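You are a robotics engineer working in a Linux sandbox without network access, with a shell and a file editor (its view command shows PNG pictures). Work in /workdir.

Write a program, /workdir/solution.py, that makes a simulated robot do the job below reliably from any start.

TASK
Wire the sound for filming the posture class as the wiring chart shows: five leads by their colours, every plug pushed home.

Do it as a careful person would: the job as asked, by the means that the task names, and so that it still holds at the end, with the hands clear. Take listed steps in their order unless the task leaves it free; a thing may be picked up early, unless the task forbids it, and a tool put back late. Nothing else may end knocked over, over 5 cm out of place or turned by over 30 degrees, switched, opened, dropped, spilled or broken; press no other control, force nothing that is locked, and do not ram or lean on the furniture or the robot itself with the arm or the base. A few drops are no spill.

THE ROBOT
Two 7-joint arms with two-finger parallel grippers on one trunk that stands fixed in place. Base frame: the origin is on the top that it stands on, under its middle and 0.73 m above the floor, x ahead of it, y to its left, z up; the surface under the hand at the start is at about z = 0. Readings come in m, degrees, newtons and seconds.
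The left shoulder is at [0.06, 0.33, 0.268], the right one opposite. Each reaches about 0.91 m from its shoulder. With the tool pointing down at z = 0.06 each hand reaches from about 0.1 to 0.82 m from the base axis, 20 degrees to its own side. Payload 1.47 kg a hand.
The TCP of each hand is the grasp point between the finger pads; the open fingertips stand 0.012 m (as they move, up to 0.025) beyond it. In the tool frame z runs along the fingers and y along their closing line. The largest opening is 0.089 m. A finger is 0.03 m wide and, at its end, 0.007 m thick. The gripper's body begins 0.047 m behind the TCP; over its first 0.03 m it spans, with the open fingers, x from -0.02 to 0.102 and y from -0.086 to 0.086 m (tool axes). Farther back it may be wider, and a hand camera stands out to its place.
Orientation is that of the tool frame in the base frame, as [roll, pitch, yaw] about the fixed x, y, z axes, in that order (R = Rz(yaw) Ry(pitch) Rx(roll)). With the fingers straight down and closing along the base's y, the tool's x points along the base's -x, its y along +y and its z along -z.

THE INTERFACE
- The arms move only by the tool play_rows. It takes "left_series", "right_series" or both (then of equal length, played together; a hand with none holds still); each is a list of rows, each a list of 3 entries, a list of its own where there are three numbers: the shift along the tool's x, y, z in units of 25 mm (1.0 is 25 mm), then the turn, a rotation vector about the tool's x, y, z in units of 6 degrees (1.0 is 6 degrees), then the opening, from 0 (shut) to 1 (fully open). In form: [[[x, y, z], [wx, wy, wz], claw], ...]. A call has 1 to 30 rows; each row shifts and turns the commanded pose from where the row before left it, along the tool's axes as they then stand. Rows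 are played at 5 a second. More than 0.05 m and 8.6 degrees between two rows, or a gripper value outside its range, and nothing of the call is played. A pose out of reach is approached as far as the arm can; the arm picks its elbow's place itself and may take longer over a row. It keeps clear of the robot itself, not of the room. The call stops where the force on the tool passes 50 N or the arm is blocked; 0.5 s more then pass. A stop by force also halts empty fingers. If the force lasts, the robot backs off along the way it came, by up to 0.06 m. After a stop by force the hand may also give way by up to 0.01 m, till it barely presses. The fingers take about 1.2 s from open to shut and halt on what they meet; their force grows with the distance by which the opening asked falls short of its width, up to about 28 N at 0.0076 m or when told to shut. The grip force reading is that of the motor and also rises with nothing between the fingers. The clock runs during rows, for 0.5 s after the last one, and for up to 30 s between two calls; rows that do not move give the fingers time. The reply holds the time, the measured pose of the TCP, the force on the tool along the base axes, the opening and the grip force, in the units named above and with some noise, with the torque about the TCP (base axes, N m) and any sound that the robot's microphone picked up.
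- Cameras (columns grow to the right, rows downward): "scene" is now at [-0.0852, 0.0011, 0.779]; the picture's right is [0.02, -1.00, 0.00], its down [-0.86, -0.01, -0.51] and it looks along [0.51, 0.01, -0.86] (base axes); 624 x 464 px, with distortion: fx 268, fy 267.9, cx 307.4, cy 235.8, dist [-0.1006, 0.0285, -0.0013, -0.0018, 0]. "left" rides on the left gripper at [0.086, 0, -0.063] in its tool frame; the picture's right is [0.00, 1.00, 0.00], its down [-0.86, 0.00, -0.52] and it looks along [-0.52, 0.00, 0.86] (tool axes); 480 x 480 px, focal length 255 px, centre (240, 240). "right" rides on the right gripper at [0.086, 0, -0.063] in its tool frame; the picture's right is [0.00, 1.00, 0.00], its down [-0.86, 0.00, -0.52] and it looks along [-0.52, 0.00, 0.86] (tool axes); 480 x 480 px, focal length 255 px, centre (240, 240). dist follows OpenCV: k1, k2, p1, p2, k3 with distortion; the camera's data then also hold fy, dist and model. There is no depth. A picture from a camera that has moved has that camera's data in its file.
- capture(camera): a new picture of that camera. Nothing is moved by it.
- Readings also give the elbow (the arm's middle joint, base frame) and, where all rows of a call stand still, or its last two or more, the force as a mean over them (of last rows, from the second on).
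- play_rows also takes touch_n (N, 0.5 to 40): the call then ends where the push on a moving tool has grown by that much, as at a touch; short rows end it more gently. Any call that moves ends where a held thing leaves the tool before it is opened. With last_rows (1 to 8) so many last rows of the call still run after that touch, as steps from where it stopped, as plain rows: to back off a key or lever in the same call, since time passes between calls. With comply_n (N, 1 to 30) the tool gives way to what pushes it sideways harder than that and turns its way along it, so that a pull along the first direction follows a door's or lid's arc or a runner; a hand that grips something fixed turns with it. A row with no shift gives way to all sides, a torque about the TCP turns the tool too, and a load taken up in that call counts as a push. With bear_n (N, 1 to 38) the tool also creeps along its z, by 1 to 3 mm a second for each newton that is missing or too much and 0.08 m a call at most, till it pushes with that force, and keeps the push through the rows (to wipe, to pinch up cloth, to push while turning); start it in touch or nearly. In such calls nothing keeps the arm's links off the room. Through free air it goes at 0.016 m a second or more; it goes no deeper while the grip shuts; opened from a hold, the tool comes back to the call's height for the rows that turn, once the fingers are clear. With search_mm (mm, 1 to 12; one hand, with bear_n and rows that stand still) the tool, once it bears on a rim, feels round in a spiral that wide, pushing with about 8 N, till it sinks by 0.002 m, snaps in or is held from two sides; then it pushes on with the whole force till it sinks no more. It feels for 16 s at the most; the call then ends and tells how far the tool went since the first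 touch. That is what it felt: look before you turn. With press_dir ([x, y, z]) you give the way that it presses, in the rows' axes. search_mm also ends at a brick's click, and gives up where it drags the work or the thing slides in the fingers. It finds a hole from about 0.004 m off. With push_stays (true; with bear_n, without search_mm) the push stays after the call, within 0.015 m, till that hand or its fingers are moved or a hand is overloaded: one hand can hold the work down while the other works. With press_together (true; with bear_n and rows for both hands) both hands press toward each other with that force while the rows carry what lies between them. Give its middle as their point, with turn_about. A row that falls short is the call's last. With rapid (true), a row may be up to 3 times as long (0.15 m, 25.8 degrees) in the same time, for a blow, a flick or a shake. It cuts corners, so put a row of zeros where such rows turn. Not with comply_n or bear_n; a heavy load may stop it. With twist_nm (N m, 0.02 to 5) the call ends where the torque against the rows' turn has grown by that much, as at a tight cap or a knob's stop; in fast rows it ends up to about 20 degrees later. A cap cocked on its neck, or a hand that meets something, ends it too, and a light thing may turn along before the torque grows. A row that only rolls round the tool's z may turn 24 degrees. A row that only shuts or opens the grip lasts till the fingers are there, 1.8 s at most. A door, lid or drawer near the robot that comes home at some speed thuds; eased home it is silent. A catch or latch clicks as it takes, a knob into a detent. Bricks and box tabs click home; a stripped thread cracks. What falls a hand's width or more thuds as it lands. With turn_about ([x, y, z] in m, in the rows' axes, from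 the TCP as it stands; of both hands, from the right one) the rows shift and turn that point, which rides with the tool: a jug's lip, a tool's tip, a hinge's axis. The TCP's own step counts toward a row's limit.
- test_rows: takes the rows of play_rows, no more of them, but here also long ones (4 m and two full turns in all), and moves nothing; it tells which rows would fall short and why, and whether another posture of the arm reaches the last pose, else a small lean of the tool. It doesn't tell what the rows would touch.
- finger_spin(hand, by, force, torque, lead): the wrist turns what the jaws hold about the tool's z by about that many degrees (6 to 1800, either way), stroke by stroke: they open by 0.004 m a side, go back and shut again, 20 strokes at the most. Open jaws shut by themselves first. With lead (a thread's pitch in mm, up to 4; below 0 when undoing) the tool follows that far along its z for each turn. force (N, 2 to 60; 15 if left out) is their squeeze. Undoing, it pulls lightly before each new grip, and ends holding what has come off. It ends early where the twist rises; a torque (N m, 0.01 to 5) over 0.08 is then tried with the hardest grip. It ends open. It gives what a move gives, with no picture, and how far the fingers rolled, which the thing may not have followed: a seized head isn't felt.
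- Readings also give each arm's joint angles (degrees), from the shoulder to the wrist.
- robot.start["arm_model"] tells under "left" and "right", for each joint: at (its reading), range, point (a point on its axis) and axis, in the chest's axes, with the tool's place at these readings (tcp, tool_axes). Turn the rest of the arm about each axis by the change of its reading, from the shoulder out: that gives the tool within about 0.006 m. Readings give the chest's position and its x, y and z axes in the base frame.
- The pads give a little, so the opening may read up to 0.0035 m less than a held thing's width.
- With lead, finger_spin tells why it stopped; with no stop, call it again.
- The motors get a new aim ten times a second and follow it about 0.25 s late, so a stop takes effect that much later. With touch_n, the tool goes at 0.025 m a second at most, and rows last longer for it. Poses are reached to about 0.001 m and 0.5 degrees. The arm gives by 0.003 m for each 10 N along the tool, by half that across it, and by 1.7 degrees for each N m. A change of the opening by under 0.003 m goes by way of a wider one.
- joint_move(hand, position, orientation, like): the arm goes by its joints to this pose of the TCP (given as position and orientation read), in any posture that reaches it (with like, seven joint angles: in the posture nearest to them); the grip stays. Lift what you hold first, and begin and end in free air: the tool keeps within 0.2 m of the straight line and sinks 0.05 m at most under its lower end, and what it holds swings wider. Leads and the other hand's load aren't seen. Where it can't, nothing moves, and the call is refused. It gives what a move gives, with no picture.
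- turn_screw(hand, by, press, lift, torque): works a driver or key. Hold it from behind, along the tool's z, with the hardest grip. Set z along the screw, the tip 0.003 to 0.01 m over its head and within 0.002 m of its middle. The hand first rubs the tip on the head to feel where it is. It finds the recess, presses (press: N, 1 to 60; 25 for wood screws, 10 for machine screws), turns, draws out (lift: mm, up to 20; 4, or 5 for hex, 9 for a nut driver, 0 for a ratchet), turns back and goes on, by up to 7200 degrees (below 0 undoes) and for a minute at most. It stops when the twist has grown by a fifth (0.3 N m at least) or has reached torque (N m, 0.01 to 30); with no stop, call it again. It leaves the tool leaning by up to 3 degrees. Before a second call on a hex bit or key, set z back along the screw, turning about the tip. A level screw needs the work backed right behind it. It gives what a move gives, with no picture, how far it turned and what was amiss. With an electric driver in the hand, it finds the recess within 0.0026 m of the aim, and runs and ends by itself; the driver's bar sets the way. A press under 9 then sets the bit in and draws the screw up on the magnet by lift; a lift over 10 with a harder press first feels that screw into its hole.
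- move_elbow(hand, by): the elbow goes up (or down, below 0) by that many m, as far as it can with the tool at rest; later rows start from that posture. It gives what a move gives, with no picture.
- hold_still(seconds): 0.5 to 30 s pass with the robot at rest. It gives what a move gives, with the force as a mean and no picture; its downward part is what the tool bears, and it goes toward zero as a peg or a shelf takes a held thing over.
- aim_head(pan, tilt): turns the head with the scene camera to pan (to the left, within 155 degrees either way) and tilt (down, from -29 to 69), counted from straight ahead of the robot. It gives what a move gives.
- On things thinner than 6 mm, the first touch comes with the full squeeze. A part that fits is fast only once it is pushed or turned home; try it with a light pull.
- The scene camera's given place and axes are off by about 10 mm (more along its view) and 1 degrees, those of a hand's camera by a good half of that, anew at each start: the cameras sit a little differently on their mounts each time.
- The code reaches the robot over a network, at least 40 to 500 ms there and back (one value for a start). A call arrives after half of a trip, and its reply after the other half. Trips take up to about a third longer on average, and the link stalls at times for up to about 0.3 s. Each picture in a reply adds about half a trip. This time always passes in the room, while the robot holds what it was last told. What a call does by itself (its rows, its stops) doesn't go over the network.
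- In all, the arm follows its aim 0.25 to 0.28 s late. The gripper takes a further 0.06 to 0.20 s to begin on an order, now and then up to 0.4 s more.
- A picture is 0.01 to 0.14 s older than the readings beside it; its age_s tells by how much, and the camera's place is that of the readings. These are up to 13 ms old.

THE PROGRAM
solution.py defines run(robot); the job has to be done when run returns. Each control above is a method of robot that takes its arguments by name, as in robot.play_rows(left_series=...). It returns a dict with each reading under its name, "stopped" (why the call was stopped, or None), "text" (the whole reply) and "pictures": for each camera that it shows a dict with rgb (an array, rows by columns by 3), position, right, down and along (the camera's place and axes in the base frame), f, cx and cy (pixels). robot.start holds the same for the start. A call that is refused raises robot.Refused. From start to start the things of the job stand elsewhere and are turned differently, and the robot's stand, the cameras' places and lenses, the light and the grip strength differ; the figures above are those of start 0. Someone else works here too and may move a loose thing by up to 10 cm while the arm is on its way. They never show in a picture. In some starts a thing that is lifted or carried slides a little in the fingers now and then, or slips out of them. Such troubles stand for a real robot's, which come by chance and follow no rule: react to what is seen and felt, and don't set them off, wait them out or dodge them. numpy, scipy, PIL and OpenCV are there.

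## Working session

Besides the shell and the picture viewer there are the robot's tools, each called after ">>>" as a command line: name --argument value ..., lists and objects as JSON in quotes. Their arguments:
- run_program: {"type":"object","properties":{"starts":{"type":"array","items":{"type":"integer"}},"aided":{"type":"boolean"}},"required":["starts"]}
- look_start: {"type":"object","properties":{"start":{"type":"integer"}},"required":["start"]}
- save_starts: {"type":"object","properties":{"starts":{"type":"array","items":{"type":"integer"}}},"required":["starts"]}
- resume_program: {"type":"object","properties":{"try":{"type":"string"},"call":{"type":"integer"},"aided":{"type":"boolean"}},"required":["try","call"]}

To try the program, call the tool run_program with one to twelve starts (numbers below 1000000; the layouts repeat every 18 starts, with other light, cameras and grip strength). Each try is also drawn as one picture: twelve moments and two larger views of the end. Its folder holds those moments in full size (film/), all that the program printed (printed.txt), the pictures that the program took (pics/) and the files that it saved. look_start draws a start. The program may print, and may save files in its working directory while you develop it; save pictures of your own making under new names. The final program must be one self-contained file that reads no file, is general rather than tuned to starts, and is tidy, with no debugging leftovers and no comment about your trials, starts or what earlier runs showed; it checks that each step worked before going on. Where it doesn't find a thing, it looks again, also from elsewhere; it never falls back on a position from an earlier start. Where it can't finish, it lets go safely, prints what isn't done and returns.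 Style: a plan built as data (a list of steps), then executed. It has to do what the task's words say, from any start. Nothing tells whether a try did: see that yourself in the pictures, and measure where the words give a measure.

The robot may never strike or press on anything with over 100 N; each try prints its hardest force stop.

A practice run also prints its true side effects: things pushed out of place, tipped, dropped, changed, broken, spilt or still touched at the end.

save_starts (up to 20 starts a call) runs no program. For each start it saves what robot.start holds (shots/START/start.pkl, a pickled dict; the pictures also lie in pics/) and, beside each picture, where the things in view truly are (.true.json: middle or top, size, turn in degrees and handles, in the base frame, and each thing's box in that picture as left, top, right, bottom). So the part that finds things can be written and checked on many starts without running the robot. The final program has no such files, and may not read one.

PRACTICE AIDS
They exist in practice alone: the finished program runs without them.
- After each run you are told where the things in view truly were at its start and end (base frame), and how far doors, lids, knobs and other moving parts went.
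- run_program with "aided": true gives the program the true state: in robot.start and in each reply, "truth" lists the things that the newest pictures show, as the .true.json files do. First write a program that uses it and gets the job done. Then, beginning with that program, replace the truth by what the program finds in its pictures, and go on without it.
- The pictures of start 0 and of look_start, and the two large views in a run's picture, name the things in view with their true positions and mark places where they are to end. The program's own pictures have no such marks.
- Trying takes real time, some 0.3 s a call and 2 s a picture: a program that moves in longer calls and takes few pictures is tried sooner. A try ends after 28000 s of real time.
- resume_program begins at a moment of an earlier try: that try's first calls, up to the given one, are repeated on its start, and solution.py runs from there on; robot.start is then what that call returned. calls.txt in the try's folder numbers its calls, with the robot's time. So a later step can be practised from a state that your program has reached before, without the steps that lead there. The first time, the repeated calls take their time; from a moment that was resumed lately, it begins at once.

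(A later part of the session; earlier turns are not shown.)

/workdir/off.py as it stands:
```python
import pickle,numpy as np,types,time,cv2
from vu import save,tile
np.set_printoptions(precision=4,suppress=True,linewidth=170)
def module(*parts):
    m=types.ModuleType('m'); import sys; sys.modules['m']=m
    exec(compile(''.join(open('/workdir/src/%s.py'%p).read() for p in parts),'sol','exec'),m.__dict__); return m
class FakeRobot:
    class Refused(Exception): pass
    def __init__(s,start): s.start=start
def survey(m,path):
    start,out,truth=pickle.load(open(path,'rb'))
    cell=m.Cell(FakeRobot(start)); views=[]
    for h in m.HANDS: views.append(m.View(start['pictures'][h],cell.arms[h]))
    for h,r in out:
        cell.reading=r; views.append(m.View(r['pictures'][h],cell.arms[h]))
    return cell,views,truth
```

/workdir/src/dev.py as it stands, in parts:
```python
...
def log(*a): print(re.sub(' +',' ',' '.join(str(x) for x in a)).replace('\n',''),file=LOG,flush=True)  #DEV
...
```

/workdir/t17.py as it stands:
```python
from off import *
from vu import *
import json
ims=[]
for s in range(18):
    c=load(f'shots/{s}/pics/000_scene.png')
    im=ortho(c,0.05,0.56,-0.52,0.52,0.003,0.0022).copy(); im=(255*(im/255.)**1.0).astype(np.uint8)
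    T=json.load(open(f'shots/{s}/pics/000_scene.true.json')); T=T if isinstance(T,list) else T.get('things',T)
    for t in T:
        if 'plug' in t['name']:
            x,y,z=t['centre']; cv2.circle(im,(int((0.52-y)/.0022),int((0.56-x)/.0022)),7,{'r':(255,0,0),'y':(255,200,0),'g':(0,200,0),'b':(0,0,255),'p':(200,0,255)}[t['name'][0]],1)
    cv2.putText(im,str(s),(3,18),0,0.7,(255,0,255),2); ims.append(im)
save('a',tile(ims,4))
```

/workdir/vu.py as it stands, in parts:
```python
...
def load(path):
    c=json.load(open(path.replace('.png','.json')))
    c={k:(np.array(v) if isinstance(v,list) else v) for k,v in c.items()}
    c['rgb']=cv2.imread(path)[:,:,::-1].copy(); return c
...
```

View /workdir/start0/pics/000_scene.png

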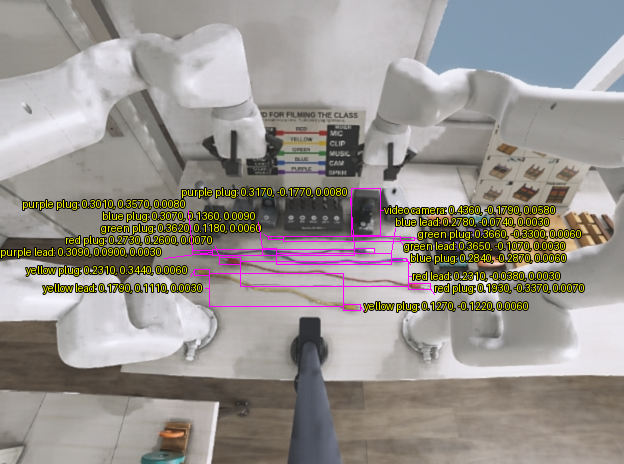

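```bash
cd /workdir && python3 t17.py && python3 -c "
import json
for s in range(18):
    T=json.load(open(f'shots/{s}/pics/000_scene.true.json')); T=T if isinstance(T,list) else T.get('things',T)
    print(s,' '.join('%s(%.2f,%.2f)'%(t['name'][0],*t['centre'][:2]) for t in sorted(T,key=lambda t:(t['name'],-t['centre'][1])) if 'plug' in t['name']), [ (t['name'][:3],round(t['centre'][0],2),round(t['centre'][1],2)) for t in T if t['name'] in('mixer','sound mixer')])
"
```

```text
0 b(0.31,0.14) b(0.28,-0.29) g(0.36,0.12) g(0.37,-0.33) p(0.30,0.36) p(0.32,-0.18) r(0.27,0.26) r(0.19,-0.34) y(0.23,0.34) y(0.13,-0.12) []
1 b(0.10,0.08) b(0.23,-0.31) g(0.35,0.13) g(0.36,-0.32) p(0.33,0.23) p(0.31,-0.31) r(0.28,0.22) r(0.25,-0.39) y(0.29,0.34) y(0.17,-0.12) []
2 b(0.23,0.06) b(0.26,-0.37) g(0.34,0.07) g(0.32,-0.37) p(0.31,0.23) p(0.32,-0.29) r(0.25,0.23) r(0.23,-0.34) y(0.18,0.17) y(0.16,-0.30) []
3 b(0.15,0.15) b(0.24,-0.24) g(0.35,0.18) g(0.33,-0.27) p(0.33,0.34) p(0.32,-0.20) r(0.29,0.34) r(0.29,-0.26) y(0.22,0.21) y(0.14,-0.26) []
4 b(0.29,0.13) b(0.29,-0.30) g(0.31,0.23) g(0.29,-0.22) p(0.26,0.23) p(0.24,-0.30) r(0.20,0.31) r(0.17,-0.30) y(0.13,0.27) y(0.11,-0.21) []
5 b(0.25,0.10) b(0.24,-0.33) g(0.36,0.12) g(0.35,-0.33) p(0.29,0.33) p(0.33,-0.21) r(0.25,0.27) r(0.29,-0.34) y(0.12,0.22) y(0.21,-0.25) []
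6 b(0.20,0.13) b(0.20,-0.29) g(0.30,0.12) g(0.31,-0.32) p(0.39,0.31) p(0.27,-0.21) r(0.24,0.29) r(0.24,-0.31) y(0.11,0.17) y(0.17,-0.31) []
7 b(0.28,0.10) b(0.19,-0.32) g(0.34,0.07) g(0.36,-0.38) p(0.34,0.18) p(0.32,-0.35) r(0.34,0.35) r(0.30,-0.25) y(0.30,0.30) y(0.19,-0.16) []
8 b(0.25,0.07) g(0.36,0.10) g(0.36,-0.34) p(0.32,0.20) p(0.32,-0.34) r(0.28,0.25) r(0.29,-0.35) y(0.26,0.17) y(0.15,-0.29) []
9 b(0.19,0.15) b(0.17,-0.28) g(0.25,0.06) g(0.31,-0.36) p(0.28,0.27) p(0.27,-0.26) r(0.24,0.22) r(0.19,-0.39) y(0.22,0.33) y(0.12,-0.14) []
10 b(0.26,0.14) b(0.16,-0.28) g(0.33,0.22) g(0.36,-0.22) p(0.39,0.33) p(0.31,-0.20) r(0.29,0.23) r(0.37,-0.37) y(0.20,0.30) y(0.05,-0.12) []
11 b(-0.01,0.10) b(0.16,-0.24) g(0.29,0.17) g(0.32,-0.28) p(0.26,0.31) p(0.27,-0.23) r(0.21,0.32) r(0.24,-0.28) y(0.13,0.21) y(0.15,-0.27) []
12 b(0.23,0.21) b(0.24,-0.22) g(0.34,0.22) g(0.35,-0.23) p(0.32,0.36) p(0.31,-0.17) r(0.26,0.34) r(0.29,-0.26) y(0.20,0.43) y(0.21,-0.05) []
13 b(0.18,0.08) b(0.24,-0.34) g(0.37,0.10) g(0.35,-0.34) p(0.31,0.11) p(0.25,-0.42) r(0.29,0.24) r(0.29,-0.36) y(0.23,0.17) y(0.17,-0.31) []
14 b(0.27,0.04) b(0.32,-0.39) g(0.35,0.06) g(0.36,-0.39) p(0.32,0.31) p(0.32,-0.23) r(0.28,0.28) r(0.21,-0.32) y(0.22,0.20) y(0.16,-0.28) []
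15 b(0.20,0.07) b(0.29,-0.33) g(0.31,0.19) g(0.32,-0.26) p(0.29,0.31) p(0.28,-0.23) r(0.24,0.34) r(0.24,-0.26) y(0.19,0.29) y(0.17,-0.19) []
16 b(0.35,-0.05) b(0.16,-0.30) g(0.36,0.13) g(0.40,-0.31) p(0.33,0.24) p(0.32,-0.29) r(0.28,0.24) r(0.21,-0.36) y(0.19,0.32) y(0.21,-0.16) []
17 b(0.16,0.26) b(0.25,-0.15) g(0.38,0.30) g(0.36,-0.14) p(0.31,0.39) p(0.32,-0.14) r(0.27,0.36) r(0.21,-0.23) y(0.20,0.27) y(0.16,-0.20) []
```

View /workdir/v/a.png

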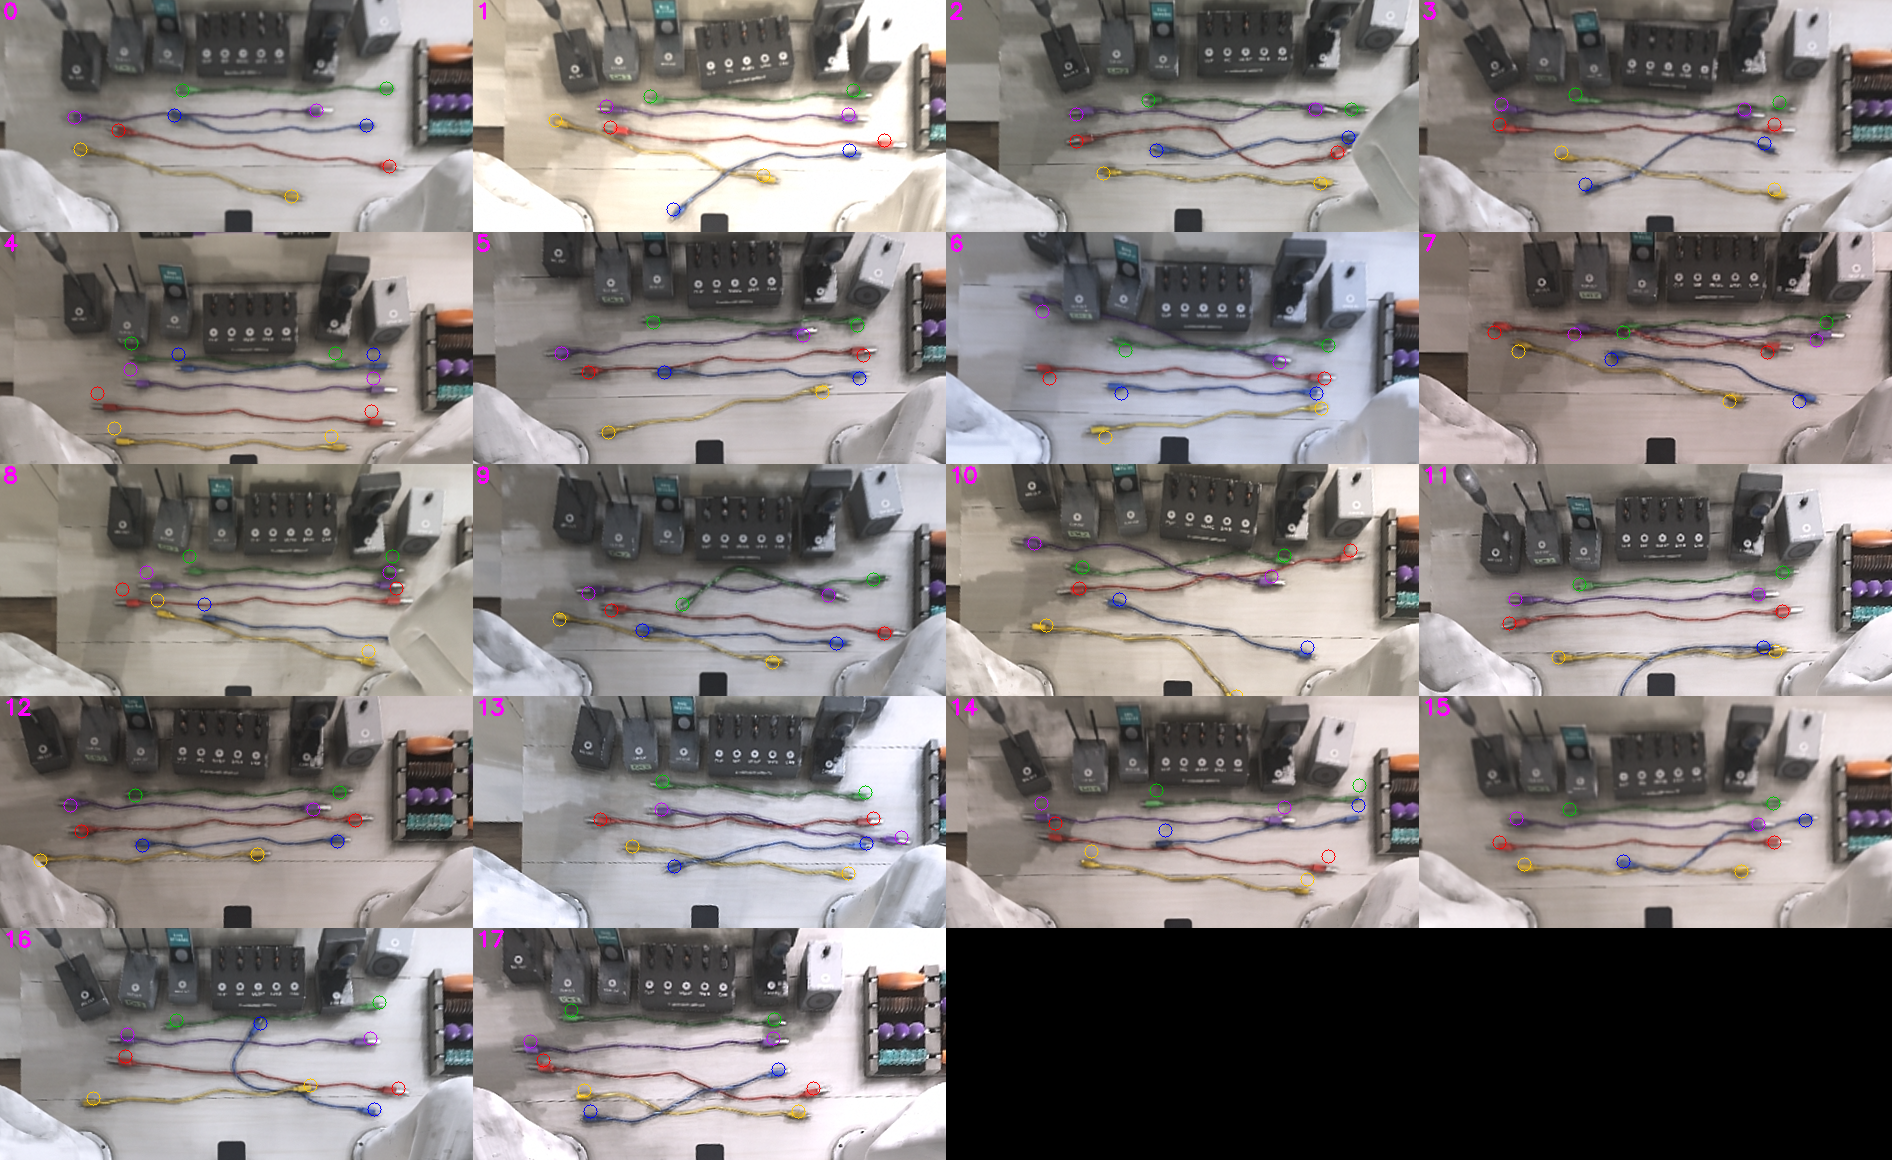

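```bash
cd /workdir && cat > lg.py <<'E'
# lg.py RUN start:time[:n] ... -> log of the attempt(s) beginning at that time
import sys,glob
for a in sys.argv[2:]:
    a=a.split(':'); t=float(a[1]); n=int(a[2]) if len(a)>2 else 1; k=0; print('---',a)
    for l in open('runs/%03d_start%s/log.txt'%(int(sys.argv[1]),a[0])):
        if l.startswith('==') and float(l.split()[-1])>=t-1: k+=1
        if 0<k<=n or (t==0 and k==0): print(l.rstrip()[:200])
E
python3 lg.py 18 1:429 2:229 5:609 6:969 12:552 16:533 16:1042 | grep -v "  tap\|  push" | cut -c1-230
```

```text
--- ['1', '429']
== yellow CLIP OUT t 428.9
move [0.323 0.367 0.006] 70 left G(22,0,50,0) 45 14.7 [ 37. -23. 0. 167. -53. 67. 143.]
close 0.96 0.006 [-3. 0. 0.] TRUE [ 0.6 -1.3 1. ] tilt 87
move [0.32 0.367 0.006] 74 right G(22,0,50,0) 45 17.6 [ 16. 62. 62. 97. -116. 24. 68.]
SETBACK plug the yellow lead into CLIP OUT the right arm has no clear way
--- ['2', '229']
== purple SPKR IN t 229.4
move [ 0.171 -0.386 0.008] -130 right G(6,0,50,0) None 10.0 [ 97. -71. -76. 158. -48. 123. -151.]
close 0.96 0.004 [ 2. -1. 0.] TRUE [-0.2 0.8 0.5] tilt 81
then G(6,0,50,0) None 21.0 1
close 0.96 0.005 [ 0. -0. 0.] TRUE [-0.5 1. 0.5] tilt 81
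shut 0.0148 [0.2 0.2 3.1] TRUE [-0.5 0. 0.5] tilt 81
lay [ 0.155 -0.386 0.008] -128 True
refused joint_move it found no way there; nothing moved [ 98. -62. -85. 163. -55. 110. -154.] [array([ -61., -20., -3., 125., -1., 76., -150.]), array([ 100., -67., -87., 160., -57., 115., -153.])] ri
refused joint_move it found no way there; nothing moved [ 95. -51. -81. 165. -51. 101. -160.] [array([ -61., -20., -3., 125., -1., 76., -150.]), array([ 100., -67., -87., 160., -57., 115., -153.])] ri
refused joint_move it found no way there; nothing moved [ 101. -106. -90. 158. -59. 146. -130.] [array([ -61., -20., -3., 125., -1., 76., -150.]), array([ 100., -67., -87., 160., -57., 115., -153.])] 
refused joint_move it found no way there; nothing moved [ 98. -62. -85. 163. -55. 110. -154.] [array([ -61., -20., -3., 125., -1., 76., -150.]), array([ 87., -66., -94., 152., -47., 119., -157.])] rig
refused joint_move it found no way there; nothing moved [ 98. -62. -85. 163. -55. 110. -154.] [array([ -61., -20., -3., 125., -1., 76., -150.]), array([ 102., -69., -98., 150., -52., 115., -139.])] ri
refused joint_move it found no way there; nothing moved [ 98. -62. -85. 163. -55. 110. -154.] [array([ -61., -20., -3., 125., -1., 76., -150.]), array([ 113., -68., -90., 164., -64., 129., -164.])] ri
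refused joint_move it found no way there; nothing moved [ 95. -51. -81. 165. -51. 101. -160.] [array([ -61., -20., -3., 125., -1., 76., -150.]), array([ 99., -72., -92., 156., -60., 117., -162.])] rig
refused joint_move it found no way there; nothing moved [ 95. -51. -81. 165. -51. 101. -160.] [array([ -61., -20., -3., 125., -1., 76., -150.]), array([ 118., -56., -96., 157., -60., 109., -166.])] ri
SETBACK plug the purple lead into SPKR IN the right arm has no clear way
lay [ 0.155 -0.365 0.008] -128 False
refused joint_move it found no way there; nothing moved [ 104. -61. -86. 162. -52. 108. -151.] [array([ -61., -20., -3., 125., -1., 76., -150.]), array([ 116., -55., -92., 158., -58., 111., -167.])] r
refused joint_move it found no way there; nothing moved [ 101. -45. -81. 163. -46. 96. -160.] [array([ -61., -20., -3., 125., -1., 76., -150.]), array([ 116., -55., -92., 158., -58., 111., -167.])] ri
refused joint_move it found no way there; nothing moved [ 97. -35. -76. 164. -42. 89. -166.] [array([ -61., -20., -3., 125., -1., 76., -150.]), array([ 116., -55., -92., 158., -58., 111., -167.])] rig
refused joint_move it found no way there; nothing moved [ 116. -57. -85. 167. -65. 107. -161.] [array([ -61., -20., -3., 125., -1., 76., -150.]), array([ 116., -55., -92., 158., -58., 111., -167.])] r
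refused joint_move it found no way there; nothing moved [ 104. -61. -86. 162. -52. 108. -151.] [array([ -61., -20., -3., 125., -1., 76., -150.]), array([ 115., -48., -92., 164., -60., 113., -164.])] r
refused joint_move it found no way there; nothing moved [ 104. -61. -86. 162. -52. 108. -151.] [array([ -61., -20., -3., 125., -1., 76., -150.]), array([ 121., -60., -91., 162., -60., 122., -166.])] r
refused joint_move it found no way there; nothing moved [ 104. -61. -86. 162. -52. 108. -151.] [array([ -61., -20., -3., 125., -1., 76., -150.]), array([ 100., -56., -97., 150., -46., 114., -165.])] r
refused joint_move it found no way there; nothing moved [ 104. -61. -86. 162. -52. 108. -151.] [array([ -61., -20., -3., 125., -1., 76., -150.]), array([ 114., -75., -93., 162., -66., 113., -154.])] r
--- ['5', '609']
== red MIC t 608.8
move [ 0.287 -0.165 0.008] -100 left G(22,-10,50,0) 0 10.7 [ 82. 14. -32. 132. 89. 47. -130.]
close 0.94 0.004 [ 2. -2. -0.] TRUE [-0.2 1.1 0.5] tilt 90
then G(22,-10,50,0) 15 15.2 165
SETBACK plug the red lead into MIC the left arm has no clear way
overlay []
overlay [('yellow', 'green', 2)]
--- ['6', '969']
== red MIC OUT t 968.9
move [0.25 0.37 0.008] 90 left G(22,0,50,0) -15 19.1 [ -6. -33. 51. 167. -16. 67. 134.]
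close 0.97 0.003 [ 1. -1. -0.] TRUE [-0.5 -1. -0.5] tilt 90
then G(22,0,50,0) -15 19.2 49
refused joint_move it found no way there; nothing moved [-25. -80. 87. 166. 33. 74. 89.] [array([ -6., -33., 52., 167., -16., 67., 134.]), array([ -61., -20., -3., 125., -1., 76., -150.])] left
refused joint_move it found no way there; nothing moved [-25. -80. 87. 166. 33. 74. 89.] [array([-13., -49., 66., 161., 12., 73., 118.]), array([ -61., -20., -3., 125., -1., 76., -150.])] left
refused joint_move it found no way there; nothing moved [-25. -80. 87. 166. 33. 74. 89.] [array([-18., -55., 62., 158., 8., 80., 103.]), array([ -61., -20., -3., 125., -1., 76., -150.])] left
refused joint_move it found no way there; nothing moved [-25. -80. 87. 166. 33. 74. 89.] [array([-11., -73., 76., 164., 12., 66., 116.]), array([ -61., -20., -3., 125., -1., 76., -150.])] left
refused joint_move it found no way there; nothing moved [-25. -80. 87. 166. 33. 74. 89.] [array([-20., -60., 52., 163., 14., 69., 112.]), array([ -61., -20., -3., 125., -1., 76., -150.])] left
refused joint_move it found no way there; nothing moved [-25. -80. 87. 166. 33. 74. 89.] [array([-24., -48., 56., 158., 11., 74., 113.]), array([ -61., -20., -3., 125., -1., 76., -150.])] left
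refused joint_move it found no way there; nothing moved [-25. -80. 87. 166. 33. 74. 89.] [array([-16., -50., 66., 157., -4., 75., 102.]), array([ -61., -20., -3., 125., -1., 76., -150.])] left
refused joint_move it found no way there; nothing moved [-25. -80. 87. 166. 33. 74. 89.] [array([-15., -71., 63., 154., 20., 76., 120.]), array([ -61., -20., -3., 125., -1., 76., -150.])] left
SETBACK plug the red lead into MIC OUT the left arm has no clear way
overlay []
overlay []
--- ['12', '552']
== yellow CLIP OUT t 551.7
move [0.167 0.392 0.006] 90 left G(14,180,50,0) None 5.9 [ -3. -48. -71. 163. -13. 82. -130.]
SETBACK plug the yellow lead into CLIP OUT the left arm has no clear way
--- ['16', '533']
== blue CAM IN t 533.3
move [ 0.161 -0.318 0.006] -100 right G(22,-10,50,0) -45 20.6 [ 127. -62. -77. 156. -41. 113. -148.]
SETBACK plug the blue lead into CAM IN the right arm has no clear way
--- ['16', '1042']
== purple SPKR t 1041.5
move [0.315 0.035 0.008] 100 right G(22,10,50,0) -15 13.0 [ -52. 15. 86. 146. 63. 38. -130.]
close 0.93 0.005 [ 2. -2. -0.] TRUE [-0.6 -0.4 -0.5] tilt 90
then G(22,0,50,0) -15 12.8 187
close 0.89 0.009 [-0. -0. -0.] TRUE [-0.3 -0. -0.5] tilt 90
shut 0.0147 [-0.6 0.5 1. ] TRUE [-0.3 -0. -0.5] tilt 90
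refused joint_move it found no way there; nothing moved [128. -1. -73. 140. -31. 66. -74.] [array([ -61., -20., -3., 125., -1., 76., -150.]), array([141., 26., -98., 129., 7., 64., -93.])] right
SETBACK plug the purple lead into SPKR the right arm has no clear way
lay [0.313 0.031 0.008] 96 False
```

```bash
cd /workdir && ls runs/018_start3 runs/018_start3/film | head -40; python3 pv.py 18 4 480 2:5000:-2 3:5000:-2 13:5000:-2 4:5000:-2
```

```text
runs/018_start3:
calls.txt
film
film.png
log.txt
pics
printed.txt
solution.py

runs/018_start3/film:
00_0s.png
01_34s.png
02_87s.png
03_126s.png
04_176s.png
05_246s.png
06_382s.png
07_525s.png
08_650s.png
09_762s.png
10_940s.png
11_1072s.png
```

View /workdir/v/a.png

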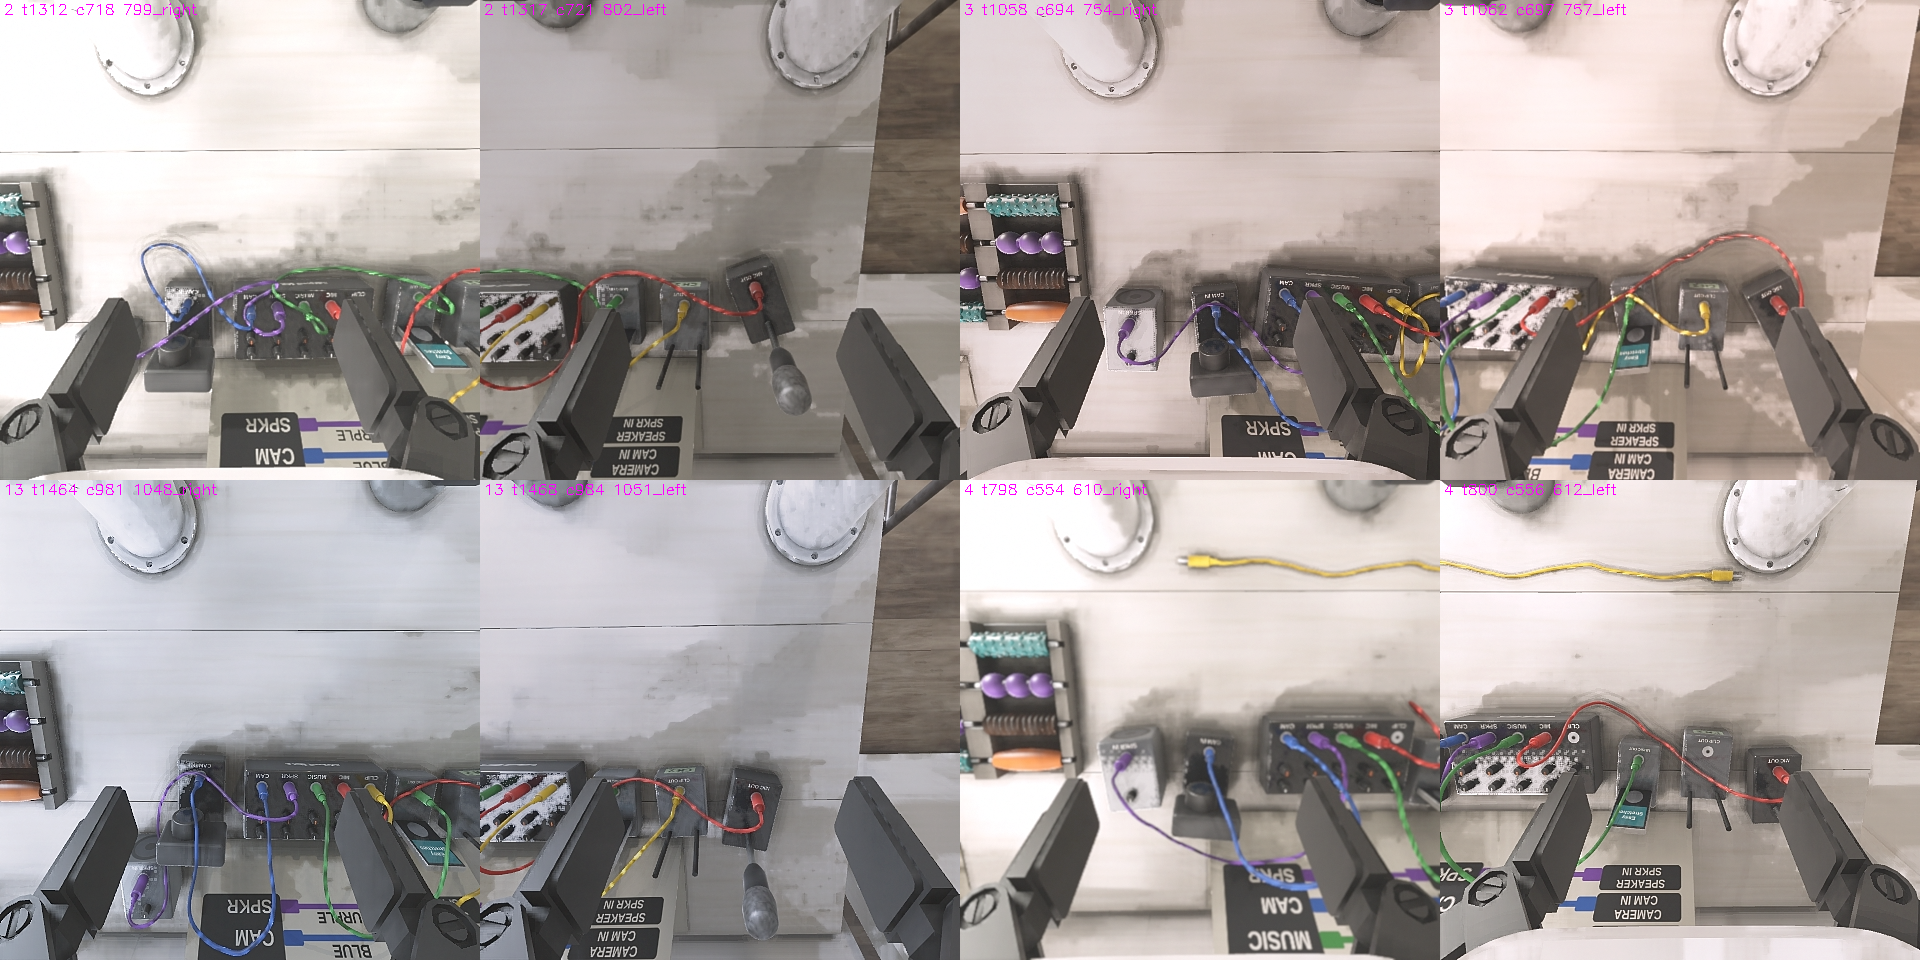

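View /workdir/runs/018_start3/film.png

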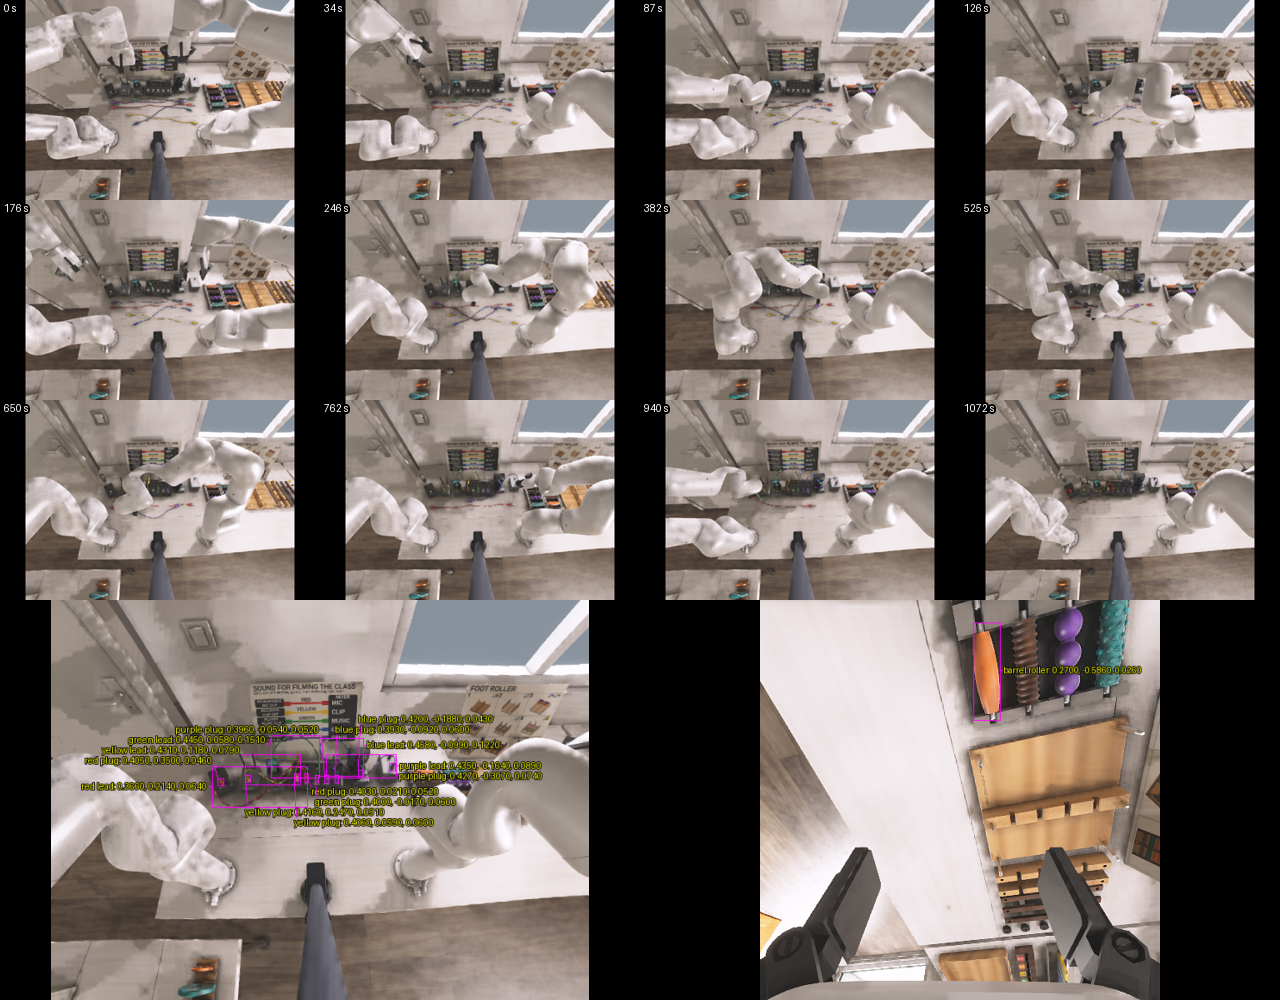

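```bash
cd /workdir && python3 lg.py 18 5:259 7:797 16:196 16:1104 10:743 | cut -c1-130 | awk '/  tap/{n++; if(n>5)next} !/  tap|  try/{n=0} {print}'; grep -n "== red MIC t" runs/018_start1/log.txt;  grep -n "== red MIC OUT" runs/018_start7/log.txt
```

```text
--- ['5', '259']
== blue CAM t 259.0
move [0.224 0.069 0.006] 130 left G(22,0,50,0) -15 8.2 [ 7. 41. 56. 106. -17. 101. -154.]
close 0.85 0.03 [-1. -3. -0.] TRUE [-0.7 -0.1 0. ] tilt 90
then G(22,0,50,0) -15 9.8 6
close 0.87 0.028 [-0. -0. -0.] TRUE [-0.6 -0. 0. ] tilt 90
shut 0.0114 [ 0.3 0.5 -0.4] TRUE [ 0.4 -0. 0. ] tilt 90
before -30 [-43. 10. 102. 140. -83. 26. -81.] F=[0.7, 0.5, 0.6] gap=0.0114
hover slid 0.2 side 0.2 ring [-0.1 -0.3 0. ] TRUE [-1.1 -0.5 0. ] tilt 4 F=[-0.8, 0.3, -0.4] gap=0.0114
 tap [ 0. 0. -0.5] [ 0.1 -0.3 -0.6] 0.14 F=[0.6, -0.9, 0.3] gap=0.0114 the force on t
 tap [-1.7 0. -0.4] [-1.3 -1. 0.3] 0.03 F=[-0.3, 0.5, 0.6] gap=0.0114 the force on t
 tap [1.3 0. 0. ] [ 1.5 1.2 -0.4] 0.12 F=[-0.6, -0.3, -0.6] gap=0.0114 the force on t
 tap [ 1.3 -0.2 -0.1] [ 1.1 0. -3.2] 0.9 F=[-0.8, -0.6, 0.1] gap=0.0114 the force on t
 try [ 1.2 -0. -4.4] F=[-0.6, 0.7, 3.8] gap=0.0114
 push [ 1.1 -0.5 7.1] F=[-0.1, -0.2, 4.6] gap=0.0114
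 push [ 1.2 -1. 6.4] F=[-1.0, 1.0, 7.2] gap=0.0114
 push [ 2.2 -1.8 5.4] F=[-1.8, 1.8, 12.8] gap=0.0114
 push [ 2.9 -2.5 5.1] F=[-1.4, 2.3, 14.1] gap=0.0114
 push [ 4.1 -2.6 4.2] F=[0.0, 2.1, 18.3] gap=0.0114
 push [ 3.8 -2.2 2.3] F=[1.4, 0.8, 19.5] gap=0.0114
 push [ 4. -2. 0.5] F=[-0.8, 2.2, 20.8] gap=0.0114
 push [ 4.2 -2.3 -1.2] F=[-2.3, 1.3, 21.3] gap=0.0114
 push [ 4. -2.1 -2.9] F=[-0.7, 0.0, 23.9] gap=0.0114
 push [ 4. -2.2 -3. ] F=[-4.7, 4.2, 33.6] gap=0.0114
DONE CAM False TRUE [ 3. -1.4 4.9] tilt 9
--- ['7', '797']
== purple SPKR t 797.0
move [0.311 0.013 0.008] 100 left G(22,10,50,0) -15 12.8 [ 19. 66. 69. 76. -45. 125. -160.]
close 0.99 0.005 [-1. -1. -0.] TRUE [ 1.1 -1. 0.5] tilt 90
move [0.31 0.012 0.007] 99 right G(22,10,50,0) -15 13.3 [ 78. -3. -48. 148. 72. 50. -136.]
close 0.95 0.007 [ 2. -1. -0.] TRUE [-1.1 0. 0.5] tilt 90
then G(22,0,50,0) -15 12.8 25
close 0.93 0.01 [-0. -0. -0.] TRUE [-0.9 0.3 0.5] tilt 90
shut 0.0148 [-0.2 0.8 1. ] TRUE [-0.9 0.3 0.5] tilt 90
before -15 [ 64. -28. -7. 161. -58. 51. -68.] F=[0.4, 0.2, 1.2] gap=0.0148
hover slid 0.8 side -0.7 ring [-2.2 0.1 0. ] TRUE [-0.5 0.7 0.2] tilt 1 F=[0.1, 0.1, 0.6] gap=0.0148
 tap [ 0. 0. -0.5] [-0.2 -1.2 -1.3] 0.25 F=[0.8, 0.0, -0.4] gap=0.0148 the force on t
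 tap [ 1.8 0.3 -0.4] [ 2. 0.3 -3.2] 0.93 F=[-0.4, 0.7, -0.4] gap=0.0148 the force on t
 try [ 2.1 0.1 -8.2] F=[-1.7, 0.4, -0.6] gap=0.0148
 push [ 1.7 -0.5 19.5] F=[-1.3, -0.2, 0.4] gap=0.0148
 push [ 1.3 -0.3 17.4] F=[1.7, -1.3, 4.0] gap=0.0148
 push [ 1.4 -0.4 13.9] F=[-0.2, -0.8, 1.8] gap=0.0148
 push [ 1.3 -0.4 11.6] F=[0.2, -1.6, 4.0] gap=0.0148
 push [ 1.2 -0.2 10.1] F=[-1.6, -2.4, 9.2] gap=0.0148
 push [ 1.4 -0.1 8.6] F=[-4.5, -2.8, 13.9] gap=0.0148
 push [ 1.4 -0.2 6. ] F=[-0.8, -1.0, 10.9] gap=0.0148
 push [ 0.9 -0.2 4. ] F=[0.3, -0.6, 13.2] gap=0.0148
 push [ 0.7 -0. 2.1] F=[0.2, -2.0, 16.4] gap=0.0148
 push [1.1 0.1 1.2] F=[-2.0, -3.3, 22.6] gap=0.0148
 push [1. 0.1 1.1] F=[-3.2, -4.1, 29.2] gap=0.0148
DONE SPKR False TRUE [0.8 0.1 2.7] tilt 1
--- ['16', '196']
== green MUSIC OUT t 195.5
move [0.295 0.097 0.006] 90 right G(22,0,50,0) 0 12.3 [ -11. -2. 64. 147. 108. 31. -136.]
close 0.95 0.007 [-1. -3. -0.] TRUE [ 0. -0.4 1. ] tilt 86
then G(22,0,50,0) 0 12.6 2
close 0.89 0.011 [-0. 1. -0.] TRUE [ 0.2 -1.1 1. ] tilt 86
shut 0.0117 [1. 0.4 0.3] TRUE [ 1.2 -0.1 1. ] tilt 86
before 0 [ 60. 7. 9. 127. -57. 46. -70.] F=[-0.5, -3.5, -2.0] gap=0.0117
hover slid -2.0 side 1.6 ring [-1.8 -2. 0. ] TRUE [-1.5 1.3 -0.8] tilt 22 F=[0.3, -1.4, 0.1] gap=0.0117
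 tap [ 0. 0. -0.5] [ 0.4 0.4 -0.7] 0.16 F=[0.0, -0.6, 0.2] gap=0.0117 the force on t
 tap [-1.2 0. -0.4] [-0.8 -0.1 -0.5] 0.08 F=[-0.8, 0.5, 0.5] gap=0.0117 the force on t
 tap [ 2.3 0. -0.4] [ 1.7 0.5 -1. ] 0.12 F=[0.1, -0.7, 0.6] gap=0.0117 the force on t
 tap [ 3. -0.2 -0.6] [ 3.2 -0.1 -0.9] 0.04 F=[0.4, 0.1, -0.1] gap=0.0117 the force on t
 tap [-3.5 0. -0.7] [-2.9 -0.3 -0.5] 0.0 F=[-0.1, 1.0, 0.3] gap=0.0117 the force on t
 tap [ 1.5 -1. -0.6] [ 2.2 -0.6 -0.7] 0.01 F=[-0.5, 0.0, 0.7] gap=0.0117 the force on t
 tap [ 5.5 0. -0.7] [ 5.1 -0.2 -0.9] 0.01 F=[-0.5, 0.1, 0.1] gap=0.0117 the force on t
 tap [-5.5 0. -0.7] [-5.5 0.2 -0.7] 0.01 F=[-0.5, 0.6, 0.0] gap=0.0117 the force on t
 tap [ 7.5 0. -0.7] [ 7.8 -0.4 -1. ] 0.02 F=[-0.4, 0.0, 1.1] gap=0.0117 the force on t
 tap [-8.2 0. -0.8] [-7.8 0.6 -1.1] 0.02 F=[0.9, -0.1, 1.6] gap=0.0117 the force on t
 tap [ 0.3 -2.2 -0.8] [-0.1 -2.4 -1. ] 0.01 F=[-0.7, -0.3, 0.8] gap=0.0117 the force on t
 tap [-9.7 0. -0.8] [-9.5 -0. -1. ] 0.01 F=[0.1, -0.1, -0.2] gap=0.0117 the force on t
 tap [-1. 2.3 -0.8] [-1.4 2.5 -0.9] 0.01 F=[-0.6, 0.0, 0.5] gap=0.0117 the force on t
 tap [10. 0. -0.8] [10. 0.2 -1.3] 0.03 F=[0.1, 0.0, -0.2] gap=0.0117 the force on t
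 tap [ 1.3 2.5 -0.9] [ 1.5 2.9 -1.2] 0.02 F=[0.1, -0.3, -0.5] gap=0.0117 the force on t
 tap [ 3.5 1.8 -0.9] [ 3.3 1.8 -1.3] 0.02 F=[0.0, -0.2, 0.4] gap=0.0117 the force on t
 tap [-3.7 1.8 -0.9] [-3.6 2.2 -1.2] 0.01 F=[0.7, 0.3, 0.0] gap=0.0117 the force on t
 tap [ 6.5 1.3 -0.9] [ 6. 1.6 -1.3] 0.02 F=[-0.6, 0.1, 0.6] gap=0.0117 the force on t
 tap [-2.2 -2.5 -1. ] [-2.2 -2.7 -1. ] 0.0 F=[0.8, 1.3, -0.4] gap=0.0117 the force on t
 tap [-7.2 -1.2 -1. ] [-7.8 -0.9 -1.3] 0.01 F=[-0.9, -0.4, 0.1] gap=0.0117 the force on t
 tap [ 2.5 -2.7 -1. ] [ 2.5 -2.4 -1.2] 0.01 F=[0.0, -0.4, -0.2] gap=0.0117 the force on t
 tap [-4.7 -2. -1. ] [-4.6 -1.8 -1.2] 0.0 F=[-0.4, 0.7, -0.1] gap=0.0117 the force on t
 tap [ 8.3 1.5 -1. ] [ 8.2 1.1 -1.2] 0.01 F=[0.3, 0.4, -0.3] gap=0.0117 the force on t
 tap [ 4.8 -2.2 -1. ] [ 4.4 -2.2 -1.4] 0.01 F=[0.8, 0.9, 0.2] gap=0.0117 the force on t
SETBACK plug the green lead into MUSIC OUT the pin did not find the hole
lay [0.294 0.094 0.006] 89 False
--- ['16', '1104']
== purple SPKR t 1104.2
move [0.306 0.031 0.008] 80 right G(22,10,50,0) -15 13.7 [ 42. -8. 1. 156. 99. 35. -136.]
close 0.93 0.005 [ 4. 0. -0.] TRUE [-0.9 -1.1 0.5] tilt 81
then G(22,10,50,0) -15 15.0 35
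close 0.92 0.011 [-0. 0. -0.] TRUE [-0.7 -1.1 0.5] tilt 81
shut 0.0151 [-0.3 -0.1 0.7] TRUE [-3.7 -0.1 0.5] tilt 81
before 0 [ 42. -32. 11. 166. -55. 32. -82.] F=[-0.7, -0.3, -0.4] gap=0.0151
hover slid 0.8 side -0.9 ring None TRUE [-0.1 1.6 1.4] tilt 8 F=[-0.3, 0.1, 0.7] gap=0.0151
 tap [ 0. 0. -0.5] [-0.8 0.3 -2.5] 0.76 F=[0.1, 0.0, 1.4] gap=0.0151 the force on t
 try [-0.8 0.3 -2.6] F=[0.1, 0.1, 0.5] gap=0.0151 the force on t
 tap [ 1.3 0. -0.7] [ 0.9 0.7 -2.5] 0.65 F=[-0.2, -0.1, -0.4] gap=0.0151 the force on t
 try [ 1.1 1.2 -2.7] F=[1.0, -0.2, 0.8] gap=0.0151 the force on t
 tap [ 0.8 -1. -1. ] [ 0.6 -0.8 -2.7] 0.36 F=[-0.4, 0.6, 0.0] gap=0.0151 the force on t
 tap [ 0.5 -0.7 -1.5] [ 0.7 -0.6 -2.6] 0.26 F=[-0.4, -0.5, 1.2] gap=0.0151 the force on t
 tap [ 4.3 -0.2 -1.7] [ 4. 0.3 -2.4] 0.06 F=[0.0, 0.0, 0.8] gap=0.0151 the force on t
 tap [-5.2 0. -2.3] [-4.8 0.6 -0.1] 0.09 F=[-0.7, -0.1, 2.4] gap=0.0151 the force on t
 tap [ 2.3 -0.5 -0.7] [ 1.9 -0.5 -2.7] 0.28 F=[0.3, 1.2, 0.3] gap=0.0151 the force on t
 tap [-5.2 0. -1.8] [-4.6 0.4 0.4] 0.03 F=[-1.5, 0.4, 2.9] gap=0.0151 the force on t
 tap [ 2. 0. -0.2] [ 1.8 -0. -2.7] 0.81 F=[0.0, -0.1, 0.0] gap=0.0151 the force on t
 try [ 2.1 0.4 -2.8] F=[-0.7, 0.3, 1.2] gap=0.0151 the force on t
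 tap [ 1. -0.5 -1.1] [ 0.8 0.5 -2.6] 0.37 F=[-0.3, 0.9, 0.0] gap=0.0151 the force on t
 tap [ 0.8 -0.5 -1.5] [ 0.4 -0.3 -2.7] 0.21 F=[-0.9, 0.4, 0.2] gap=0.0151 the force on t
 tap [-5.5 0. -2. ] [-6.1 -0.8 0.4] 0.03 F=[0.0, 0.8, 2.3] gap=0.0151 the force on t
 tap [ 1. -0.5 0.1] [ 0.6 -0.4 -2.7] 0.92 F=[-1.5, -0.2, 0.5] gap=0.0151 the force on t
 try [ 0.8 -0. -2.8] F=[0.6, -0.4, 1.5] gap=0.0151 the force on t
 tap [ 1.3 -0.7 -0.8] [ 1.2 -0.6 -2.8] 0.59 F=[-0.5, 0.3, -0.4] gap=0.0151 the force on t
 try [ 1.4 -0.3 -2.9] F=[-0.6, 0.0, 1.4] gap=0.0151 the force on t
 tap [-5.5 0. -2.1] [-6.4 0.8 0.2] 0.03 F=[-0.5, 0.9, 3.0] gap=0.0151 the force on t
 tap [ 0.8 -1. -0.1] [ 1.1 -0.7 -2.7] 0.93 F=[1.0, 0.4, 0.5] gap=0.0151 the force on t
 try [ 1.2 -0.5 -2.8] F=[-0.2, -0.6, 1.1] gap=0.0151 the force on t
 tap [ 0.3 -1. -0.7] [ 0.7 -1.1 -2.6] 0.56 F=[0.3, -0.4, 0.6] gap=0.0151 the force on t
 try [ 1. -0.2 -3. ] F=[1.1, -0.6, 1.0] gap=0.0151 the force on t
 tap [-5.5 0. -2. ] [-4.9 0.9 0.2] 0.02 F=[0.0, -0.7, 4.1] gap=0.0151 the force on t
 tap [ 0. -0.7 -0.1] [ 0.4 -0.3 -2.4] 0.89 F=[-0.1, 1.4, -0.2] gap=0.0151 the force on t
 try [ 0.6 0.2 -2.6] F=[-0.9, 0.0, 1.1] gap=0.0151 the force on t
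 tap [ 2. -1. -0.5] [ 2.3 -0.7 -2.7] 0.43 F=[0.4, 0.1, 0.6] gap=0.0151 the force on t
 tap [ 1.8 -1.2 -1.4] [ 1.3 -1.3 -2.7] 0.2 F=[1.0, 0.1, 0.7] gap=0.0151 the force on t
 tap [-5.5 0. -2.1] [-5.1 0.4 -0.3] 0.03 F=[-0.3, -0.1, 2.4] gap=0.0151 the force on t
 tap [ 2. -0.7 -0.2] [ 2. -0.8 -2.6] 0.87 F=[0.0, 0.8, 0.6] gap=0.0151 the force on t
 try [ 2.2 -0.3 -2.7] F=[-0.2, -0.1, 0.4] gap=0.0151 the force on t
 tap [ 0.8 -1.7 -0.9] [ 0.4 -1. -3. ] 0.67 F=[-1.0, -0.7, 0.1] gap=0.0151 the force on t
 try [ 0.7 -1.2 -3.2] F=[-0.5, 0.2, 0.6] gap=0.0151 the force on t
SETBACK plug the purple lead into SPKR the pin did not find the hole
lay [0.321 0.051 0.008] 73 False
overlay [('purple', 'blue', 3), ('red', 'blue', 8), ('red', 'purple', 4)]
overlay [('purple', 'blue', 5), ('red', 'blue', 8), ('red', 'purple', 4)]
--- ['10', '743']
== green MUSIC t 743.2
move [ 0.36 -0.201 0.006] -70 right G(22,20,50,0) -30 19.6 [102. -6. -44. 150. -56. 69. 146.]
close 0.92 0.013 [ 1. 0. -0.] TRUE [-0.9 -1.4 0. ] tilt 90
then G(22,20,50,0) -30 19.3 82
close 0.93 0.012 [-0. 0. -0.] TRUE [-0.7 -1.7 0. ] tilt 90
shut 0.0124 [-0.7 0.5 0.9] TRUE [ 2.3 -1.7 0. ] tilt 90
before -30 [-15. 44. 97. 130. -74. 98. -38.] F=[0.6, -0.4, -0.6] gap=0.0124
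hover slid 3.4 side -2.8 ring [-1.9 0. 0. ] TRUE [1.6 2.6 1. ] tilt 10 F=[-0.1, -0.6, 0.2] gap=0.0124
hover slid -4.8 side 2.7 ring [-0.8 0.6 0. ] TRUE [ 2. 2.7 -4.3] tilt 10 F=[-1.0, 0.9, 0.7] gap=0.0124
hover slid 5.2 side -2.2 ring [-2.1 1. 0. ] TRUE [1.9 2.3 1.3] tilt 9 F=[-0.2, 0.7, 0.4] gap=0.0124
SETBACK plug the green lead into MUSIC the green plug does not stay put over MUSIC
lay [ 0.322 -0.201 0.006] -72 False
229:== red MIC t 1494.8
180:== red MIC OUT t 890.0
187:== red MIC OUT t 933.5
```

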